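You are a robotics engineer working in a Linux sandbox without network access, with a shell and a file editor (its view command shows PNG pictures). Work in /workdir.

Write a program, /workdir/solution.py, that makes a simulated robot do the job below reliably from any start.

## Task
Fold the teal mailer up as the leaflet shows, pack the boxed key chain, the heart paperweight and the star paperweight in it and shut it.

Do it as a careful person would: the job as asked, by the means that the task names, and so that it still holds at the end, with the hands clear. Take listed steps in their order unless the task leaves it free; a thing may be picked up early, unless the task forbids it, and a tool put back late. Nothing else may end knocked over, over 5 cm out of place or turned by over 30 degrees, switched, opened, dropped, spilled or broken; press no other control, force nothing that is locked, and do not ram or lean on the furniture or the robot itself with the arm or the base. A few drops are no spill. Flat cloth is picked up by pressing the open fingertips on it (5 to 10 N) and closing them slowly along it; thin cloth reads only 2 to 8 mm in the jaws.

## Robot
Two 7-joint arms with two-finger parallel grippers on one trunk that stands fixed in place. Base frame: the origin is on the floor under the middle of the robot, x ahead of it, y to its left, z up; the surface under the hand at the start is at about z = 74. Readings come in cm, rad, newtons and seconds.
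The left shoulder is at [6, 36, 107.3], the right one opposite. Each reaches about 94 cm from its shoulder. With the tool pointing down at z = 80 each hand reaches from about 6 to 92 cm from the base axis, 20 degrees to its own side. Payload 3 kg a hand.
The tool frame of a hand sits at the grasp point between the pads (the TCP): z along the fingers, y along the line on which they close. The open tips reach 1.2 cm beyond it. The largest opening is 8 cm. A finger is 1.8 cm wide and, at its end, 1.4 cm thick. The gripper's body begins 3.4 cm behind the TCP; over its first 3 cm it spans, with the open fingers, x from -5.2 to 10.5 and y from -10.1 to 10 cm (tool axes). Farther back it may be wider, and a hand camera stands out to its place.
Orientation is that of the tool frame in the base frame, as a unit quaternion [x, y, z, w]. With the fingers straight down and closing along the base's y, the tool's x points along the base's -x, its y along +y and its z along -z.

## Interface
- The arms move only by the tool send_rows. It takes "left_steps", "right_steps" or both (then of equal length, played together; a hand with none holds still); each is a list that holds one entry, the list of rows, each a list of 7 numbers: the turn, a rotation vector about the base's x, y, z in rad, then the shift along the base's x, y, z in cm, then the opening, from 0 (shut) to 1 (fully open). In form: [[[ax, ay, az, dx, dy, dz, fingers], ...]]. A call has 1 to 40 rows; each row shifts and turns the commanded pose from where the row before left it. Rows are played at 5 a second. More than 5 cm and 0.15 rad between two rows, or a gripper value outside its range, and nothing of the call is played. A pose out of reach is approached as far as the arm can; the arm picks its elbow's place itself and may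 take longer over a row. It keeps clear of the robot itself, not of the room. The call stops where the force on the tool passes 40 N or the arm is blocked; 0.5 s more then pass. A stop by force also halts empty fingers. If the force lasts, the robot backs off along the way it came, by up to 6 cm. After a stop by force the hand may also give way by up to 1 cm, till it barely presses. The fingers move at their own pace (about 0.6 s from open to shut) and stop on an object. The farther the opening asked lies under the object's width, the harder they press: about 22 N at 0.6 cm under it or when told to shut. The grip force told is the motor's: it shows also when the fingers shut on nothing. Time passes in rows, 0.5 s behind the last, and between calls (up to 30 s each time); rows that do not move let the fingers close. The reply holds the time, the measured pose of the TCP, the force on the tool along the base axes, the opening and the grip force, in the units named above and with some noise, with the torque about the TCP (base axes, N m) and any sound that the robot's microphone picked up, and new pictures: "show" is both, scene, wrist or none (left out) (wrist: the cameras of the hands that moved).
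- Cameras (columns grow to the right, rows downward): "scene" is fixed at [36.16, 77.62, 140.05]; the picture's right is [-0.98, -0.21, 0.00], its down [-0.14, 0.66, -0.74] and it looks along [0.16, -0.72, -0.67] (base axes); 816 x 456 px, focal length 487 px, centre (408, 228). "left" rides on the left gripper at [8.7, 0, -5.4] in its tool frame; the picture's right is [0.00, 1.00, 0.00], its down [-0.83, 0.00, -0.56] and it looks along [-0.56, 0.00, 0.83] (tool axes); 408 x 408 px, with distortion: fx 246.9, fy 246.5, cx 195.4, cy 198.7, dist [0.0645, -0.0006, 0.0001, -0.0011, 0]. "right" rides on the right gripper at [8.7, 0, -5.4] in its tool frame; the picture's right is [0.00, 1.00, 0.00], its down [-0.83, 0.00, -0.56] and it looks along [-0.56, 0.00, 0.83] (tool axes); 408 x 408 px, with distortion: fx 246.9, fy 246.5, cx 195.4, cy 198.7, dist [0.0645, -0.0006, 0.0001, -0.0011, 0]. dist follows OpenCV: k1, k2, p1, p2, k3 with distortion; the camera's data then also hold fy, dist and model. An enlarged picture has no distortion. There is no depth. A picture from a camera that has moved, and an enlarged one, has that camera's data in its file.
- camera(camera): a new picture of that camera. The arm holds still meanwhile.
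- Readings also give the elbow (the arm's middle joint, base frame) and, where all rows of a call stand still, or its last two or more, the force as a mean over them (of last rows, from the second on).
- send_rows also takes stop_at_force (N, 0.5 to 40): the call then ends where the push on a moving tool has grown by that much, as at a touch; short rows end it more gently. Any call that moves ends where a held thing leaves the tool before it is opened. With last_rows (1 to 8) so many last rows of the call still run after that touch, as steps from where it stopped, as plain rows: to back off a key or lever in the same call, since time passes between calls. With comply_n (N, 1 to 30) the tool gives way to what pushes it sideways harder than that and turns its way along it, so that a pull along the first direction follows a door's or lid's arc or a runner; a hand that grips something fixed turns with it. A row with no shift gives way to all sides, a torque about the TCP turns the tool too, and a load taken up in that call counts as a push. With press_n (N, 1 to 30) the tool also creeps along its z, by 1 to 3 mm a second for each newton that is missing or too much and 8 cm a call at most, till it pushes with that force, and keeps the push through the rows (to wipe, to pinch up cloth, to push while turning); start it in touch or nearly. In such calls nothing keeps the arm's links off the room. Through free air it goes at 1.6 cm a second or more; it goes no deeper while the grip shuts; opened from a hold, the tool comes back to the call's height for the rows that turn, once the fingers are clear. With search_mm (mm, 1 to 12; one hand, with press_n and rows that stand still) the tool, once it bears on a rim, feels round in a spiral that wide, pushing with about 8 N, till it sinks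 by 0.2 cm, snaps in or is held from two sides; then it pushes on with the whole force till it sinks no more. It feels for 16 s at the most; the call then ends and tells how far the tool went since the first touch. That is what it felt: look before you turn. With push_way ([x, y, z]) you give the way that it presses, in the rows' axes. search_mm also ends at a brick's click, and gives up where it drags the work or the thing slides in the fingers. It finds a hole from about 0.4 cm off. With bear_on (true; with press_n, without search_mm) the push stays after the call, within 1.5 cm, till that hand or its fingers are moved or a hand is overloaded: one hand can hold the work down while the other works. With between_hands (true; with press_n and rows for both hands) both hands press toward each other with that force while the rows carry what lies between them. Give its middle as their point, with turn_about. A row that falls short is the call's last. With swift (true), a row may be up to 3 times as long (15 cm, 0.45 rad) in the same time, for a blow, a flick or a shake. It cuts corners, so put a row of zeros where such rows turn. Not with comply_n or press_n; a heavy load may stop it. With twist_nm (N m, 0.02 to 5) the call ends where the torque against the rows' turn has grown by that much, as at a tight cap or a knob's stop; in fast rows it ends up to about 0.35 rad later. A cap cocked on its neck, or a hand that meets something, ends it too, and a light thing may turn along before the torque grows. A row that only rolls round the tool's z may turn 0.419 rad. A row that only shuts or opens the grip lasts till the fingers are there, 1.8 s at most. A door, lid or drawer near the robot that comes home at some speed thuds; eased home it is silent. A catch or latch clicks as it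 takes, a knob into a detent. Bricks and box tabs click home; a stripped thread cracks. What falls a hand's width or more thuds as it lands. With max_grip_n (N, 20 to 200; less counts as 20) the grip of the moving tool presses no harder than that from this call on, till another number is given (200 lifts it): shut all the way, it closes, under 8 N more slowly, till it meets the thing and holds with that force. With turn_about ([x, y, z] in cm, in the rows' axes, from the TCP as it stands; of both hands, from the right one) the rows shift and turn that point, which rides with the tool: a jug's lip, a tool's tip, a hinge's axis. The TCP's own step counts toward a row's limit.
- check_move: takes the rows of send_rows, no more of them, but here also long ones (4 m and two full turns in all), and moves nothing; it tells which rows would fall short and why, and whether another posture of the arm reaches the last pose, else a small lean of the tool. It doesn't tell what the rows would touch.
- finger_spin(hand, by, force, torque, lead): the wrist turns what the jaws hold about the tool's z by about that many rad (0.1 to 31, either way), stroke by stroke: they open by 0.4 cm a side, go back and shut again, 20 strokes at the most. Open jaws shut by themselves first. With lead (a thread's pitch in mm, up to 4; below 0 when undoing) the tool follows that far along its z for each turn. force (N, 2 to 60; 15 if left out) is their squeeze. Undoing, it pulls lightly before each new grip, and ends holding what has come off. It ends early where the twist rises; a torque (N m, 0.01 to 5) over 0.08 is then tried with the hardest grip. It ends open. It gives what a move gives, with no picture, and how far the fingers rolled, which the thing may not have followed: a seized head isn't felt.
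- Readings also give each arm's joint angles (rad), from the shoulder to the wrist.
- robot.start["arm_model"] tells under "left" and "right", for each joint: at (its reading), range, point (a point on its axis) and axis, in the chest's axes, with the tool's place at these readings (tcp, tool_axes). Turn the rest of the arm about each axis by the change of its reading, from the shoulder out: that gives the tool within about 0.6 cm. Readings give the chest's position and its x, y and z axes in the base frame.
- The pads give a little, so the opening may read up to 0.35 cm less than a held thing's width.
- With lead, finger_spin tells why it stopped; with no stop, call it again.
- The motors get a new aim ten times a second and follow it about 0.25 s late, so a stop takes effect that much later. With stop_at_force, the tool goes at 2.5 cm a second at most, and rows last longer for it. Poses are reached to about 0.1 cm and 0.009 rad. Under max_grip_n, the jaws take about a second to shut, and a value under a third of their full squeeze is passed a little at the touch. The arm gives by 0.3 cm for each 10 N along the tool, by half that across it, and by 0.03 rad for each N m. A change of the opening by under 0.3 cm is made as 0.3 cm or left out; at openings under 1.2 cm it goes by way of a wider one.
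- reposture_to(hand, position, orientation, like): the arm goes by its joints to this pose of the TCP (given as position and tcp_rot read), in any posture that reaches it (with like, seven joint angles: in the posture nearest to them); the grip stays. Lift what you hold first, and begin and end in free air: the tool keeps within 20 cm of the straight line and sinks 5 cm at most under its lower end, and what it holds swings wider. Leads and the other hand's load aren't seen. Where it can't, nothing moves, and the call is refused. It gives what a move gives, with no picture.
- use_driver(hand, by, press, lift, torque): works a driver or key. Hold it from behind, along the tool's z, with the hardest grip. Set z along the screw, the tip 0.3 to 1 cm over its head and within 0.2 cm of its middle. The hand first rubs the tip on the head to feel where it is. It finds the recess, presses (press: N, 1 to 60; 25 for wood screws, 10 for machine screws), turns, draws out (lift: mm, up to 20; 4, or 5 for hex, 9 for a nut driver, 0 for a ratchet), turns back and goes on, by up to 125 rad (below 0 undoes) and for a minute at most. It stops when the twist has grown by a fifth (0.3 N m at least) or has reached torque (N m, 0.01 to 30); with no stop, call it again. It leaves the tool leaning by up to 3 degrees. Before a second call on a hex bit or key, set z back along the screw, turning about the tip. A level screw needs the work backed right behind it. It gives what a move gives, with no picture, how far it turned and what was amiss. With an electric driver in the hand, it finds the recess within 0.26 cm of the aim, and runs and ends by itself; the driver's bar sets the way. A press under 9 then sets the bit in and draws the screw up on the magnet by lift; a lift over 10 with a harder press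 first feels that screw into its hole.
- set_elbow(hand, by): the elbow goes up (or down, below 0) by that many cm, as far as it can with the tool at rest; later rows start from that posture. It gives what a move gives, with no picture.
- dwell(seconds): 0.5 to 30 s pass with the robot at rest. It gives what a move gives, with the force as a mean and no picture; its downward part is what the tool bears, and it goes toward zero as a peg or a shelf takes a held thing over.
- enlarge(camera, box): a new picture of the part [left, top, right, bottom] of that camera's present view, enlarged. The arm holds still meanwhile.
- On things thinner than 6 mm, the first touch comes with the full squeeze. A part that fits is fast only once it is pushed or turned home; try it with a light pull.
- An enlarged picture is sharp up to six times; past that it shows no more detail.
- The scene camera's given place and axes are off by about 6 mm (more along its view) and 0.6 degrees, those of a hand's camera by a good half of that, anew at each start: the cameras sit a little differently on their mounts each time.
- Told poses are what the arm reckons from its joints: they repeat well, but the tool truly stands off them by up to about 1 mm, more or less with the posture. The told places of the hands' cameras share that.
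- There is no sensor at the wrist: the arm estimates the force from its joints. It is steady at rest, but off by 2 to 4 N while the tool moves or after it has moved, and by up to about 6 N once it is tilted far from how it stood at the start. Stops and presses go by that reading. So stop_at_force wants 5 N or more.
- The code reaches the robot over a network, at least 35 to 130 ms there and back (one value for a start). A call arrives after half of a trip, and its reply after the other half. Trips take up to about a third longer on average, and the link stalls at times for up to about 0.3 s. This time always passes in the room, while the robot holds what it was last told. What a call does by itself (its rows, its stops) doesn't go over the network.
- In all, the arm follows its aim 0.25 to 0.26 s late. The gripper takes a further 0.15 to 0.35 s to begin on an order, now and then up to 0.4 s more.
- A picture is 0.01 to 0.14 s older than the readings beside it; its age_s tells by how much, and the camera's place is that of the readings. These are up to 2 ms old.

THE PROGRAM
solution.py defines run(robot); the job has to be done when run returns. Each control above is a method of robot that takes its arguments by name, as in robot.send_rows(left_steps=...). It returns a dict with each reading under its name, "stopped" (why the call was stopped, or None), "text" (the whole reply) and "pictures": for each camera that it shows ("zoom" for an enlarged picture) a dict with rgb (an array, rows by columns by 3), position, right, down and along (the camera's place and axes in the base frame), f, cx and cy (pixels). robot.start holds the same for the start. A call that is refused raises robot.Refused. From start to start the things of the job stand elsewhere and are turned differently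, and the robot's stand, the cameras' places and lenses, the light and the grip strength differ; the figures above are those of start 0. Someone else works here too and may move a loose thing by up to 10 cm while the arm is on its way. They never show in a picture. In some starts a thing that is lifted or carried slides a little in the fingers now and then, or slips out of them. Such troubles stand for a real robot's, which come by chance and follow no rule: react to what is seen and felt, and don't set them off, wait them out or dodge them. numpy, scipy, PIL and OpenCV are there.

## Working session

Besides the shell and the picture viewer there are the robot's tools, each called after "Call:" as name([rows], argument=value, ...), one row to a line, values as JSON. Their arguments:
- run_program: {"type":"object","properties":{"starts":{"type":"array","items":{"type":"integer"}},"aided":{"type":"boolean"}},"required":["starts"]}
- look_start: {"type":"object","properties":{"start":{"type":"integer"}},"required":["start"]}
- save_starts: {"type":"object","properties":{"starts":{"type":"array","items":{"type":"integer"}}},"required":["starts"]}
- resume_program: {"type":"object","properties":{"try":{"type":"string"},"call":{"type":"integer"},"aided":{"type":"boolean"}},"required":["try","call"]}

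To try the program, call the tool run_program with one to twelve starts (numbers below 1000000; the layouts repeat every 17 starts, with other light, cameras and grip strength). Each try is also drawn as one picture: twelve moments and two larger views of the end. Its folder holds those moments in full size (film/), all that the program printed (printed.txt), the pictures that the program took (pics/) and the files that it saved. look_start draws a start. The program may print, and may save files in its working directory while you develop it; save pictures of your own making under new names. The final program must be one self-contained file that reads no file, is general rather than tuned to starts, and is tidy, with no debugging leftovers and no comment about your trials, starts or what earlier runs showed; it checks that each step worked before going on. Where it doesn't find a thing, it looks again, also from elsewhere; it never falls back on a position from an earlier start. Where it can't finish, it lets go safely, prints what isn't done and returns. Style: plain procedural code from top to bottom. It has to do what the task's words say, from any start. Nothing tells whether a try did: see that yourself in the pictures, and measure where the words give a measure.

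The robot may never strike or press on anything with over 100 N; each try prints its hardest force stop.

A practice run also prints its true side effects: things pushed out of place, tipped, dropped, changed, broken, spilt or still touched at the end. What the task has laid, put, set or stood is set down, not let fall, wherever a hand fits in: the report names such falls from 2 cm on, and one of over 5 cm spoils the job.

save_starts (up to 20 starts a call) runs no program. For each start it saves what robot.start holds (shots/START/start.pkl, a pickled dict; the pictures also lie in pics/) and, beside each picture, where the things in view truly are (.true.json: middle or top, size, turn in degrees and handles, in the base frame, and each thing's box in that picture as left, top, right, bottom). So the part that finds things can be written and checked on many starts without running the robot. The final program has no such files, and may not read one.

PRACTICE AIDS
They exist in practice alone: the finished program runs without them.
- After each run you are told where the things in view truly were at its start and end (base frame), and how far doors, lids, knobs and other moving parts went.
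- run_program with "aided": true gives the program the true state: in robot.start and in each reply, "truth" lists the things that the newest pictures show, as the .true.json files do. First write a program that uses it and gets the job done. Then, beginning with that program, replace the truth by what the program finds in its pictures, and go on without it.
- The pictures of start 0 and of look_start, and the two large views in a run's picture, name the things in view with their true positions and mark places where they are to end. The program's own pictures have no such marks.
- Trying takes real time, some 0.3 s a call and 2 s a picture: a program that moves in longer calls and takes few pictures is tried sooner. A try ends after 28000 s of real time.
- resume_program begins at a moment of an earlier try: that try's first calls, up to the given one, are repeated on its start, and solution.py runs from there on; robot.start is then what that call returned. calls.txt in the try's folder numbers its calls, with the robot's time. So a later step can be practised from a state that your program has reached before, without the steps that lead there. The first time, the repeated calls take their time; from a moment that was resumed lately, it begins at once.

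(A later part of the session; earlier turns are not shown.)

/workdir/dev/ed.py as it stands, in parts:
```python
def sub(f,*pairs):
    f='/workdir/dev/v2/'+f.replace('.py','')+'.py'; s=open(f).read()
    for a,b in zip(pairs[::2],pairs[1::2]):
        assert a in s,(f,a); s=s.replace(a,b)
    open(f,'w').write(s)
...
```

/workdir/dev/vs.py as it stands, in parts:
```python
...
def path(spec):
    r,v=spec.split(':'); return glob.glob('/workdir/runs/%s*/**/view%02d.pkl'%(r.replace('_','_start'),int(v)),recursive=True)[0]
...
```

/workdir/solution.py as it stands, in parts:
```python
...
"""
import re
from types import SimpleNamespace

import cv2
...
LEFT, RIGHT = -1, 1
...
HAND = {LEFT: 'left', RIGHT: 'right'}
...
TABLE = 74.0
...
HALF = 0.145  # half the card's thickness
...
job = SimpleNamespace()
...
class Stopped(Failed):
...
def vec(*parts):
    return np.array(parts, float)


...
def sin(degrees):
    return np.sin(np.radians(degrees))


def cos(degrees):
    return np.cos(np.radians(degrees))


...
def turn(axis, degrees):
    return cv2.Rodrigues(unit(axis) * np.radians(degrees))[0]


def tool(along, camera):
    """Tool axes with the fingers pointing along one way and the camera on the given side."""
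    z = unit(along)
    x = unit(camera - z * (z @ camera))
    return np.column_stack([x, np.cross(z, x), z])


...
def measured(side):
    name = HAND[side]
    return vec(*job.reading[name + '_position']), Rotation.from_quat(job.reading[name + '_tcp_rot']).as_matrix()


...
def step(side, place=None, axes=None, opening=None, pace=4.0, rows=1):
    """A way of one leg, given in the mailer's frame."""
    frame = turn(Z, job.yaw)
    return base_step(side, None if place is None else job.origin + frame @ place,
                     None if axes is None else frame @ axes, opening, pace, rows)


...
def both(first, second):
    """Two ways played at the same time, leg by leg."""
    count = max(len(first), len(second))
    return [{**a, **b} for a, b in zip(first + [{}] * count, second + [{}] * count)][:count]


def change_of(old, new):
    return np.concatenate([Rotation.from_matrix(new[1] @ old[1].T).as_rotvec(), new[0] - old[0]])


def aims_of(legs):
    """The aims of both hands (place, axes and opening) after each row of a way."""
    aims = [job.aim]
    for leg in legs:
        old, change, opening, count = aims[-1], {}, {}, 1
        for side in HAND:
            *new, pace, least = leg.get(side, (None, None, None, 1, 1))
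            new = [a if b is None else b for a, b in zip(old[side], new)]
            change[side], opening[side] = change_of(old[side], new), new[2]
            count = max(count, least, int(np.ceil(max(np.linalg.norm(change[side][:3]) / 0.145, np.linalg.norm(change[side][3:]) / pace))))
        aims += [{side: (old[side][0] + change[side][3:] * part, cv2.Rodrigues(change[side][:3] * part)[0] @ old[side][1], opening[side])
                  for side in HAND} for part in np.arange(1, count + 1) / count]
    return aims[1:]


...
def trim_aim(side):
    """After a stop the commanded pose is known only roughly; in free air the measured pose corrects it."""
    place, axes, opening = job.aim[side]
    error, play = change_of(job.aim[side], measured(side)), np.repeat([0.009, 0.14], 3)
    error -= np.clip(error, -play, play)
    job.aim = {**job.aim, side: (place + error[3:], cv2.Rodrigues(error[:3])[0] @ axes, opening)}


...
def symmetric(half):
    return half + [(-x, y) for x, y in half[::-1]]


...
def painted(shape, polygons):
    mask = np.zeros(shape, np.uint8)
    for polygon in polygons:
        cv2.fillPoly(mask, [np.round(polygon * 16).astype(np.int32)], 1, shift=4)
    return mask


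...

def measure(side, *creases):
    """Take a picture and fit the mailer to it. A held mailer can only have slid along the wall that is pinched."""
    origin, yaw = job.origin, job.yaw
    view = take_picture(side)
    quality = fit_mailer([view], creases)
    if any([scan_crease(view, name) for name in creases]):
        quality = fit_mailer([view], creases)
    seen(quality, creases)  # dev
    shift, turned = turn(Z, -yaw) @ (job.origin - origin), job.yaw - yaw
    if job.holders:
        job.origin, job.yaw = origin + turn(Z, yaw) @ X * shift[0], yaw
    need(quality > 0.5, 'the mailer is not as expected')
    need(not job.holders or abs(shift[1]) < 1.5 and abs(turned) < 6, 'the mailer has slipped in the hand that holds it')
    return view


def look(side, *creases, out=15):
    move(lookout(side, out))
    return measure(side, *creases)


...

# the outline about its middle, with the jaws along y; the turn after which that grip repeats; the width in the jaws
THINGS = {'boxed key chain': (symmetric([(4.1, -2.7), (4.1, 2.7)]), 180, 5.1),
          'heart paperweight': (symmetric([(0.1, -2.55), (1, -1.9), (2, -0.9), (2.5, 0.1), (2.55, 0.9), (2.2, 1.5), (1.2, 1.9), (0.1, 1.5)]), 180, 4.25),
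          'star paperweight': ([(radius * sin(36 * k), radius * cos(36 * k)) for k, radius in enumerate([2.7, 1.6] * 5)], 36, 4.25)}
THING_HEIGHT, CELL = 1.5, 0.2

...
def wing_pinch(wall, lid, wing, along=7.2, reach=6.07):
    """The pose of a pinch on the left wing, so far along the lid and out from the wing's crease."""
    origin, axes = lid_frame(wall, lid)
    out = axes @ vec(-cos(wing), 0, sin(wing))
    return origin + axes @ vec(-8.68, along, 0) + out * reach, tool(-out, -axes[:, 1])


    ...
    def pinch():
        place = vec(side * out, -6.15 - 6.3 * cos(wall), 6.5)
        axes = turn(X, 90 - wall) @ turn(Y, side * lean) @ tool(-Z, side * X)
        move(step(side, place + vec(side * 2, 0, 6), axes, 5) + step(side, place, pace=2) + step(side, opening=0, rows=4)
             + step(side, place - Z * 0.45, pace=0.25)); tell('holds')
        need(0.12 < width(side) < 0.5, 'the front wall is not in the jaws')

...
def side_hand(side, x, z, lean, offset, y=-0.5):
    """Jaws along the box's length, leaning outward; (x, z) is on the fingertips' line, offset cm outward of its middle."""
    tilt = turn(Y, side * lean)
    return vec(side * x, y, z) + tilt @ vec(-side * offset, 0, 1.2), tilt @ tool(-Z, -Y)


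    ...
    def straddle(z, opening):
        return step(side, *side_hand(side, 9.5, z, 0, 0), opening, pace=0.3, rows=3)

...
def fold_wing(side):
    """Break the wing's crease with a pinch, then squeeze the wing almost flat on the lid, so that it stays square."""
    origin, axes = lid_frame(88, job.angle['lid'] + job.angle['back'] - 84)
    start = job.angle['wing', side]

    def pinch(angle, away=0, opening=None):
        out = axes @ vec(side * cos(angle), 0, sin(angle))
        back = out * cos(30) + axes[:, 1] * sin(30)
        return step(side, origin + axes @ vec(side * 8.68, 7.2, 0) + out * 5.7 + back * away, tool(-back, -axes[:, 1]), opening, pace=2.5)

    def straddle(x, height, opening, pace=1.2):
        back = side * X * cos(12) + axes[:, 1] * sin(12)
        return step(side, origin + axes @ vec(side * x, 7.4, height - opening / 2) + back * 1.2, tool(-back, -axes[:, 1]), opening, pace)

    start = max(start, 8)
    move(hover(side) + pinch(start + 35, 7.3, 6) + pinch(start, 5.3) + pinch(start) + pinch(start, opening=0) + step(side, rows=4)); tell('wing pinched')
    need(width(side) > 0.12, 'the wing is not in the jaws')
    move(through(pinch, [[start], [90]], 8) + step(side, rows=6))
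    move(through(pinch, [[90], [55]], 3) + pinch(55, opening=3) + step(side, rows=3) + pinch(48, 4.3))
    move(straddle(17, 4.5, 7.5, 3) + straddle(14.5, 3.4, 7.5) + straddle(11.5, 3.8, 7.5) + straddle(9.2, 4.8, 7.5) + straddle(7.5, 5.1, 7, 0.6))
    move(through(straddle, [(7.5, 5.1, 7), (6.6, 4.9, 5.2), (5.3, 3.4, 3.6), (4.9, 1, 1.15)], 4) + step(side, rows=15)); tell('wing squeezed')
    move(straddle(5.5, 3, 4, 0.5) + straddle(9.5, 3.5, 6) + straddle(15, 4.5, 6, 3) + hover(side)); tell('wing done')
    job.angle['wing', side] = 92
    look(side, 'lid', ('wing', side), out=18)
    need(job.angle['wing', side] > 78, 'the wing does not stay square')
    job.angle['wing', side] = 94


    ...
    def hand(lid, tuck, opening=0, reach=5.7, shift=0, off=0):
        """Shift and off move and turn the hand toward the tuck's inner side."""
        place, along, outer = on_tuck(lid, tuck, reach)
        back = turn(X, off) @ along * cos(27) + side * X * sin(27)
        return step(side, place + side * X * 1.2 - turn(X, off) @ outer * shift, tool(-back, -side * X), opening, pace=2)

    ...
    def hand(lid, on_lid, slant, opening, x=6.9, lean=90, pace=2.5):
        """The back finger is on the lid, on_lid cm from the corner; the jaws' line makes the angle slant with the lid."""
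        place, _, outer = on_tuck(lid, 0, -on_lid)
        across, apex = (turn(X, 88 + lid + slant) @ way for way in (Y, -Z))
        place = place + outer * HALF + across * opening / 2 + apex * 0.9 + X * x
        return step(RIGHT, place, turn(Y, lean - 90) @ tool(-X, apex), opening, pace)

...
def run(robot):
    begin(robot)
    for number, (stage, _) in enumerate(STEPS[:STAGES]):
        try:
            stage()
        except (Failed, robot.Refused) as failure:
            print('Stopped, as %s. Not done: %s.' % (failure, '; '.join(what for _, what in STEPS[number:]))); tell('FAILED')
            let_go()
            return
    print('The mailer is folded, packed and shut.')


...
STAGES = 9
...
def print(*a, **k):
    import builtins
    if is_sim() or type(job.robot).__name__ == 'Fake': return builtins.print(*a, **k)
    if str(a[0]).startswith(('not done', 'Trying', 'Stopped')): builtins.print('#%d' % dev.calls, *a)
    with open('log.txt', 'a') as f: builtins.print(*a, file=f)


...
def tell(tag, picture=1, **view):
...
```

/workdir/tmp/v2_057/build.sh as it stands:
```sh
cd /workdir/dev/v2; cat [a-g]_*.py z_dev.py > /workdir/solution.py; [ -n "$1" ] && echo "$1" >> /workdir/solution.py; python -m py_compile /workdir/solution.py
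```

```bash
cd /workdir; cat > dev/final.py <<'E'
"""Builds the final solution.py from dev/v2 without the dev hooks."""
import glob, re, ast, sys
text = ''.join(open(f).read() for f in sorted(glob.glob('/workdir/dev/v2/[a-g]_*.py')))
out = []
for line in text.split('\n'):
    if line.rstrip().endswith('# dev'): continue
    if re.match(r'\s*tell\(.*\)\s*$', line): continue
    line = re.sub(r"; tell\('[^']*'( % job\.reach)?(, 0)?\)", '', line)
    out.append(line.replace('[:STAGES]', ''))
text = '\n'.join(out)
ast.parse(text)
for word in ('tell(', 'truth', 'dev', 'STAGES', 'open(', 'pickle'):
    if word in text: print('LEFT OVER', word, [l for l in out if word in l][:3])
open(sys.argv[1] if len(sys.argv) > 1 else '/workdir/solution.py', 'w').write(text)
print(len(out), 'lines; longest', max(map(len, out)))
E
python dev/final.py tmp/final.py; python -m pyflakes tmp/final.py 2>&1 | head; awk 'length>130 {print FNR": "length}' tmp/final.py | tr '\n' ' '; grep -n "= measure(\|= look(\|= find_mailer\|\[find_mailer" tmp/final.py; cat dev/ed.py; cat dev/tv.py
```

```text
1191 lines; longest 153
python3.13: No module named pyflakes
141: 139 142: 137 344: 132 351: 131 360: 136 387: 135 404: 133 500: 153 501: 132 674: 131 697: 145 748: 132 896: 133 918: 131 943: 131 991: 138 995: 137 998: 131 1002: 144 1027: 138 1137: 153 437:    views = [find_mailer(45)]
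def sub(f,*pairs):
    f='/workdir/dev/v2/'+f.replace('.py','')+'.py'; s=open(f).read()
    for a,b in zip(pairs[::2],pairs[1::2]):
        assert a in s,(f,a); s=s.replace(a,b)
    open(f,'w').write(s)
def cut(f,a,b,new):
    f='/workdir/dev/v2/'+f.replace('.py','')+'.py'; s=open(f).read(); i=s.index(a); j=s.index(b,i) if b else len(s); open(f,'w').write(s[:i]+new+s[j:])
"""tv.py START FIRST LAST [view]: run stages of v2 in the replica"""
import sys,pickle,glob; sys.path.insert(0,'/workdir/dev')
import sim,numpy as np
g={}; exec(compile(''.join(open(f).read() for f in sorted(glob.glob('/workdir/dev/v2/[a-z]_*.py'))),'prog','exec'),g); globals().update(g)
ST=[survey,clear_table,raise_walls,fold_sides,fold_flaps,pack_all,shut]
def new(**kw):
    r=sim.Robot(**kw); r.args=kw; r.film=True; r.view={}; return r
def keep(r,name): pickle.dump((r.args,r.save(),{k:v for k,v in vars(job).items() if k!='robot'}),open(f'/workdir/tmp/{name}.pkl','wb'))
def resume(name):
    args,z,d=pickle.load(open(f'/workdir/tmp/{name}.pkl','rb')); r=new(**args); r.load(z); job.holders=set(); job.clicks=0; vars(job).update(d,robot=r); return r
if __name__=='__main__':
    s,a,b=map(int,sys.argv[1:4])
    if a==0: r=new(start=s); begin(r)
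    else: r=resume('v%d_%d'%(s,a-1))
    if len(sys.argv)>4: r.view=eval(sys.argv[4])
    try:
        for k in range(a,b+1): r.frames=[]; ST[k](); keep(r,'v%d_%d'%(s,k))
    except Failed as e: print('FAILED',e); tell('failed')
    finally:
        if r.frames: r.sheet(cols=4)
        import cv2; cv2.imwrite('/workdir/tmp/b.png',r.last[...,::-1])
```

```bash
cd /workdir; awk 'length>130 {print FNR": "$0}' tmp/final.py
```

```text
141:             count = max(count, least, int(np.ceil(max(np.linalg.norm(change[side][:3]) / 0.145, np.linalg.norm(change[side][3:]) / pace))))
142:         aims += [{side: (old[side][0] + change[side][3:] * part, cv2.Rodrigues(change[side][:3] * part)[0] @ old[side][1], opening[side])
344:     """Try the mailer, folded as far as it is, at every turn and every place within the radius; tells how well the best one fits."""
351:             shape = painted((91, 91), [(view.eye - origin + ray * (TABLE - view.eye[2]) / ray[:, 2:])[:, :2] + 45 for ray in rays])
360:     """Try a crease at all its angles; one that covers clearly more teal than the expected one is taken. Tells whether there was one."""
387:     expected = vec(*job.origin[:2], job.yaw, *(job.angle[name] for name in creases), *job.camera_error[LEFT], *job.camera_error[RIGHT])
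404:         return np.concatenate([np.sign(gaps) * scale * np.sqrt(np.log1p((gaps / scale) ** 2)), (values - expected[:count]) / spread])
500:           'heart paperweight': (symmetric([(0.1, -2.55), (1, -1.9), (2, -0.9), (2.5, 0.1), (2.55, 0.9), (2.2, 1.5), (1.2, 1.9), (0.1, 1.5)]), 180, 4.25),
501:           'star paperweight': ([(radius * sin(36 * k), radius * cos(36 * k)) for k, radius in enumerate([2.7, 1.6] * 5)], 36, 4.25)}
674:     move(step(LEFT, touch + Z * 3, axes, gap + 1.4) + step(LEFT, touch + Z * 0.7, pace=1.5) + step(LEFT, touch, pace=0.25, rows=4))
697:     move(step(LEFT, ready - under * 0.6, opening=0, rows=4) + step(LEFT, place, pace=0.7) + step(LEFT, *wing_pinch(0, 0, 86, reach=6.6), rows=5))
748:     move(both(step(LEFT, place + Z * 3.4, turn(X, -5) @ axes, pace=1), step(RIGHT, ready + vec(0, -3.5, 5), front_pinch(52)[1], 4)))
896:         return side_hand(side, 9.82 + 14.9 * cos(angle) - 2.2 * sin(lean), HALF + 14.9 * sin(angle) - 2.2 * cos(lean), lean, 3.25, y)
918:     """Bend the inner wall over with the inner finger while the outer finger backs the outer wall; squeeze and press its tabs home.
943:         work(squeeze(20, -1, -0.1) + step(side, rows=2) + through(squeeze, [(20, -1, -0.1), (0, 0, -0.3)], 4) + straddle(3.8, 0.9))
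991:         return step(side, origin + axes @ vec(side * 8.68, 7.2, 0) + out * 5.7 + back * away, tool(-back, -axes[:, 1]), opening, pace=2.5)
995:         return step(side, origin + axes @ vec(side * x, 7.4, height - opening / 2) + back * 1.2, tool(-back, -axes[:, 1]), opening, pace)
998:     move(hover(side) + pinch(start + 35, 7.3, 6) + pinch(start, 5.3) + pinch(start) + pinch(start, opening=0) + step(side, rows=4))
1002:     move(straddle(17, 4.5, 7.5, 3) + straddle(14.5, 3.4, 7.5) + straddle(11.5, 3.8, 7.5) + straddle(9.2, 4.8, 7.5) + straddle(7.5, 5.1, 7, 0.6))
1027:     move(hover(side) + hand(lid + 22, 0, 7, 7.5, 0, -20 - lid) + hand(lid + 8, 0, 7, 7.5, 1, -6 - lid) + hand(lid, 0, 7, 5.4, 1, 2 - lid))
1137:     move(hover(RIGHT) + hand(-20, 3, 112, 0, 22, 50, 4) + hand(-75, 3, 167, 0, 16, 80, 4) + hand(-92, 3, 184, 0, 13, 82) + hand(-92, 3, 184, 0, 6.9, 82))
```

```bash
cd /workdir/dev; cp -r v2 ../tmp/v2_pre058; cat > /tmp/e.py <<'E'
import sys; sys.path.insert(0,'/workdir/dev')
from ed import *
sub('a_core',
"""            count = max(count, least, int(np.ceil(max(np.linalg.norm(change[side][:3]) / 0.145, np.linalg.norm(change[side][3:]) / pace))))
        aims += [{side: (old[side][0] + change[side][3:] * part, cv2.Rodrigues(change[side][:3] * part)[0] @ old[side][1], opening[side])
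                  for side in HAND} for part in np.arange(1, count + 1) / count]
""",
"""            turned, shifted = np.linalg.norm(change[side].reshape(2, 3), axis=1)
            count = max(count, least, int(np.ceil(max(turned / 0.145, shifted / pace))))
        for part in np.arange(1, count + 1) / count:
            aims.append({side: (*changed(old[side], change[side] * part), opening[side]) for side in HAND})
""",
"""def aims_of(legs):""",
"""def changed(old, change):
    return old[0] + change[3:], cv2.Rodrigues(change[:3])[0] @ old[1]


def aims_of(legs):""",
"""    place, axes, opening = job.aim[side]
    error, play = change_of(job.aim[side], measured(side)), np.repeat([0.009, 0.14], 3)
    error -= np.clip(error, -play, play)
    job.aim = {**job.aim, side: (place + error[3:], cv2.Rodrigues(error[:3])[0] @ axes, opening)}
""",
"""    aim, play = job.aim[side], np.repeat([0.009, 0.14], 3)
    error = change_of(aim, measured(side))
    job.aim = {**job.aim, side: (*changed(aim, error - np.clip(error, -play, play)), aim[2])}
""",
"""    count = max(len(first), len(second))
    return [{**a, **b} for a, b in zip(first + [{}] * count, second + [{}] * count)][:count]
""",
"""    return [{**a, **b} for a, b in zip_longest(first, second, fillvalue={})]
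""",
"import re\n", "import re\nfrom itertools import zip_longest\n")
sub('b_see',
'''"""Try the mailer, folded as far as it is, at every turn and every place within the radius; tells how well the best one fits."""''',
'''"""Try the mailer, folded as far as it is, at every turn and place within the radius; tells how well the best one fits."""''',
"""            shape = painted((91, 91), [(view.eye - origin + ray * (TABLE - view.eye[2]) / ray[:, 2:])[:, :2] + 45 for ray in rays])
""",
"""            shadows = [view.eye - origin + ray * (TABLE - view.eye[2]) / ray[:, 2:] for ray in rays]
            shape = painted((91, 91), [shadow[:, :2] + 45 for shadow in shadows])
""",
'''"""Try a crease at all its angles; one that covers clearly more teal than the expected one is taken. Tells whether there was one."""''',
'''"""Try a crease at all its angles and take one that covers clearly more teal than expected; tells whether there was one."""''',
"""    expected = vec(*job.origin[:2], job.yaw, *(job.angle[name] for name in creases), *job.camera_error[LEFT], *job.camera_error[RIGHT])
""",
"""    angles = [job.angle[name] for name in creases]
    expected = vec(*job.origin[:2], job.yaw, *angles, *job.camera_error[LEFT], *job.camera_error[RIGHT])
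""",
"""        return np.concatenate([np.sign(gaps) * scale * np.sqrt(np.log1p((gaps / scale) ** 2)), (values - expected[:count]) / spread])
""",
"""        eased = np.sign(gaps) * scale * np.sqrt(np.log1p((gaps / scale) ** 2))
        return np.concatenate([eased, (values - expected[:count]) / spread])
""")
sub('c_look',
"""THINGS = {'boxed key chain': (symmetric([(4.1, -2.7), (4.1, 2.7)]), 180, 5.1),
          'heart paperweight': (symmetric([(0.1, -2.55), (1, -1.9), (2, -0.9), (2.5, 0.1), (2.55, 0.9), (2.2, 1.5), (1.2, 1.9), (0.1, 1.5)]), 180, 4.25),
          'star paperweight': ([(radius * sin(36 * k), radius * cos(36 * k)) for k, radius in enumerate([2.7, 1.6] * 5)], 36, 4.25)}
""",
"""THINGS = {'boxed key chain': (BOX, 180, 5.1), 'heart paperweight': (HEART, 180, 4.25), 'star paperweight': (STAR, 36, 4.25)}
""",
"""# the outline about its middle, with""",
"""BOX = symmetric([(4.1, -2.7), (4.1, 2.7)])
HEART = symmetric([(0.1, -2.55), (1, -1.9), (2, -0.9), (2.5, 0.1), (2.55, 0.9), (2.2, 1.5), (1.2, 1.9), (0.1, 1.5)])
STAR = [(radius * sin(36 * k), radius * cos(36 * k)) for k, radius in enumerate([2.7, 1.6] * 5)]
# the outline about its middle, with""",
"""'the mailer has slipped in the hand that holds it')
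    return view
""", """'the mailer has slipped in the hand that holds it')
""",
"    return measure(side, *creases)\n", "    measure(side, *creases)\n")
sub('d_walls',
"""step(LEFT, touch + Z * 0.7, pace=1.5) + step(LEFT, touch, pace=0.25, rows=4))""",
"""step(LEFT, touch + Z * 0.7, pace=1.5)
         + step(LEFT, touch, pace=0.25, rows=4))""",
"""step(LEFT, place, pace=0.7) + step(LEFT, *wing_pinch(0, 0, 86, reach=6.6), rows=5))""",
"""step(LEFT, place, pace=0.7)
         + step(LEFT, *wing_pinch(0, 0, 86, reach=6.6), rows=5))""",
"""turn(X, -5) @ axes, pace=1), step(RIGHT, ready""", """turn(X, -5) @ axes, pace=1),
              step(RIGHT, ready""")
sub('e_sides',
"""        return side_hand(side, 9.82 + 14.9 * cos(angle) - 2.2 * sin(lean), HALF + 14.9 * sin(angle) - 2.2 * cos(lean), lean, 3.25, y)
""",
"""        x, z = 9.82 + 14.9 * cos(angle), HALF + 14.9 * sin(angle)
        return side_hand(side, x - 2.2 * sin(lean), z - 2.2 * cos(lean), lean, 3.25, y)
""",
"Bend the inner wall over with the inner finger while the outer finger backs the outer wall; squeeze and press its tabs home.",
"Bend the inner wall over with one finger while the other backs the outer wall; squeeze and press its tabs home.",
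"""(0, 0, -0.3)], 4) + straddle(3.8, 0.9))""", """(0, 0, -0.3)], 4)
             + straddle(3.8, 0.9))""")
sub('f_lid',
"""        return step(side, origin + axes @ vec(side * 8.68, 7.2, 0) + out * 5.7 + back * away, tool(-back, -axes[:, 1]), opening, pace=2.5)
""",
"""        place = origin + axes @ vec(side * 8.68, 7.2, 0) + out * 5.7 + back * away
        return step(side, place, tool(-back, -axes[:, 1]), opening, pace=2.5)
""",
"""        return step(side, origin + axes @ vec(side * x, 7.4, height - opening / 2) + back * 1.2, tool(-back, -axes[:, 1]), opening, pace)
""",
"""        place = origin + axes @ vec(side * x, 7.4, height - opening / 2) + back * 1.2
        return step(side, place, tool(-back, -axes[:, 1]), opening, pace)
""",
"""pinch(start) + pinch(start, opening=0) + step(side, rows=4))""", """pinch(start)
         + pinch(start, opening=0) + step(side, rows=4))""",
"""straddle(11.5, 3.8, 7.5) + straddle(9.2""", """straddle(11.5, 3.8, 7.5)
         + straddle(9.2""",
"""1, -6 - lid) + hand(lid, 0, 7, 5.4, 1, 2 - lid))""", """1, -6 - lid)
         + hand(lid, 0, 7, 5.4, 1, 2 - lid))""",
"""16, 80, 4) + hand(-92, 3, 184, 0, 13, 82)""", """16, 80, 4)
         + hand(-92, 3, 184, 0, 13, 82)""",
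"""    start = job.angle['wing', side]
""", """    start = max(job.angle['wing', side], 8)
""",
"""    start = max(start, 8)
""", "")
E
python /tmp/e.py; python final.py; awk 'length>130 {print FNR": "$0}' ../solution.py
cat > unused.py <<'E'
import ast,sys,builtins,symtable
src=open('/workdir/solution.py').read(); t=ast.parse(src)
loads={n.id for n in ast.walk(t) if isinstance(n,ast.Name) and isinstance(n.ctx,ast.Load)}
defs={n.name for n in ast.walk(t) if isinstance(n,(ast.FunctionDef,ast.ClassDef))}|{n.id for n in ast.walk(t) if isinstance(n,ast.Name) and isinstance(n.ctx,ast.Store)}|{a.arg for n in ast.walk(t) if isinstance(n,ast.arguments) for a in n.args+([n.vararg] if n.vararg else [])+([n.kwarg] if n.kwarg else [])}|{(a.asname or a.name) for n in ast.walk(t) if isinstance(n,(ast.Import,ast.ImportFrom)) for a in n.names}|{n.name for n in ast.walk(t) if isinstance(n,ast.ExceptHandler) and n.name}
print('undefined',loads-defs-set(dir(builtins))); print('unused',defs-loads)
for f in ast.walk(t):
    if isinstance(f,ast.FunctionDef):
        L={n.id for n in ast.walk(f) if isinstance(n,ast.Name) and isinstance(n.ctx,ast.Load)}
        S={n.id for n in ast.walk(f) if isinstance(n,ast.Name) and isinstance(n.ctx,ast.Store)}|{a.arg for a in f.args.args}
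        if S-L-{'_'}: print(f.name,S-L-{'_'})
E
python unused.py
```

```text
1208 lines; longest 130
undefined {'tries'}
unused {'_', 'run'}
```

```bash
cd /workdir/dev; time GRIP=18 timeout 560 python tv.py 5 0 6 2>&1 | cut -c1-170 | grep -v "^    " | tail -25
```

```text
  v0 q1.00 d 0.0,-0.1,0.1 0/0 lid-59/-55 tuck58/64
  v0 sta 0.83 e-0.2,-0.4 -2; hea 0.88 e-0.1,0.0 6
  v0 hea 0.93 e-0.2,-0.0 3
#227 471 gripped: d 0.0,-0.1,0.1 0/0 |  | L 0,0,0 w8.00 R -0,0,0 w4.51 [l q4 1.4]
  v0 q1.00 d 0.0,-0.1,0.1 0/0 lid-59/-56 tuck58/64
#232 479 in: d 0.0,-0.1,0.1 0/0 |  | L 0,0,0 w8.00 R 0,0,-1 w4.45 [l q4 1.4]
#233 482 packed: d 0.0,-0.1,0.1 0/0 |  | L 0,0,0 w8.00 R 0,0,0 w5.65 [l q4 1.4]
  v0 q1.00 d 0.0,-0.1,0.1 0/0 lid-60/-56 tuck58/64
  v0 sta 0.83 e-0.1,0.0 4
  v0 sta 0.86 e-0.2,-0.0 -2
#244 493 gripped: d 0.0,-0.1,0.1 0/0 |  | L 0,0,0 w8.00 R 0,0,-0 w4.26 [l q4 1.4]
  v0 q1.00 d 0.0,-0.1,0.1 0/0 lid-60/-56 tuck58/64
#249 500 in: d 0.0,-0.1,0.1 0/0 |  | L 0,0,0 w8.00 R 0,0,-0 w4.26 [l q4 1.4]
#250 504 packed: d 0.0,-0.1,0.1 0/0 |  | L 0,0,0 w8.00 R 0,0,0 w5.46 [l q4 1.4]
  v0 q1.00 d 0.0,-0.1,0.1 0/0 lid-60/-56 tuck58/64
  v0 q1.00 d 0.0,-0.1,0.1 0/0 lid-60/-56 tuck58/64
  v0 q0.99 d -0.0,-0.0,0.1 0/0 lid-59/-56 tuck58/64
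  v0 q0.98 d -0.0,0.0,0.1 0/0 lid-59/-56 tuck58/64
#267 522 holds: d -0.0,0.0,0.1 0/0 |  | L 0,0,19 w7.00 R 0,0,0 w8.00 [l q4 1.4]
#269 531 28: d -0.0,0.0,0.1 0/0 | B90 lid24 | L 0,0,19 w7.00 R 0,0,0 w-0.21 R.shank>lid:1
#271 536 42: d -0.0,0.0,0.1 0/0 | B84 lid52 tuck106 | L 0,0,19 w7.00 R 0,-1,1 w5.12 R.shank>lid:1
#272 538 66: d -0.0,0.0,0.1 0/0 | lid72 tuck102 | L 0,0,19 w7.00 R 0,-3,2 w5.16 
#274 547 pressed: d -0.0,0.0,0.1 0/0 | F84 B90 lid91 tuck88 | L 0,0,19 w7.00 R -1,0,1 w5.10 R.shank>lid:2
#276 556 shut: d -0.0,0.0,0.1 0/0 |  | L 0,0,0 w7.00 R 0,0,0 w5.10 
  v0 q0.92 d -0.2,0.4,0.1 -2/0 lid90/91 tuck94/88
real	2m4.573s
user	2m7.102s
sys	0m0.263s
```

```bash
cd /workdir; cp solution.py tmp/final_058.py
```

```text
(no output)
```

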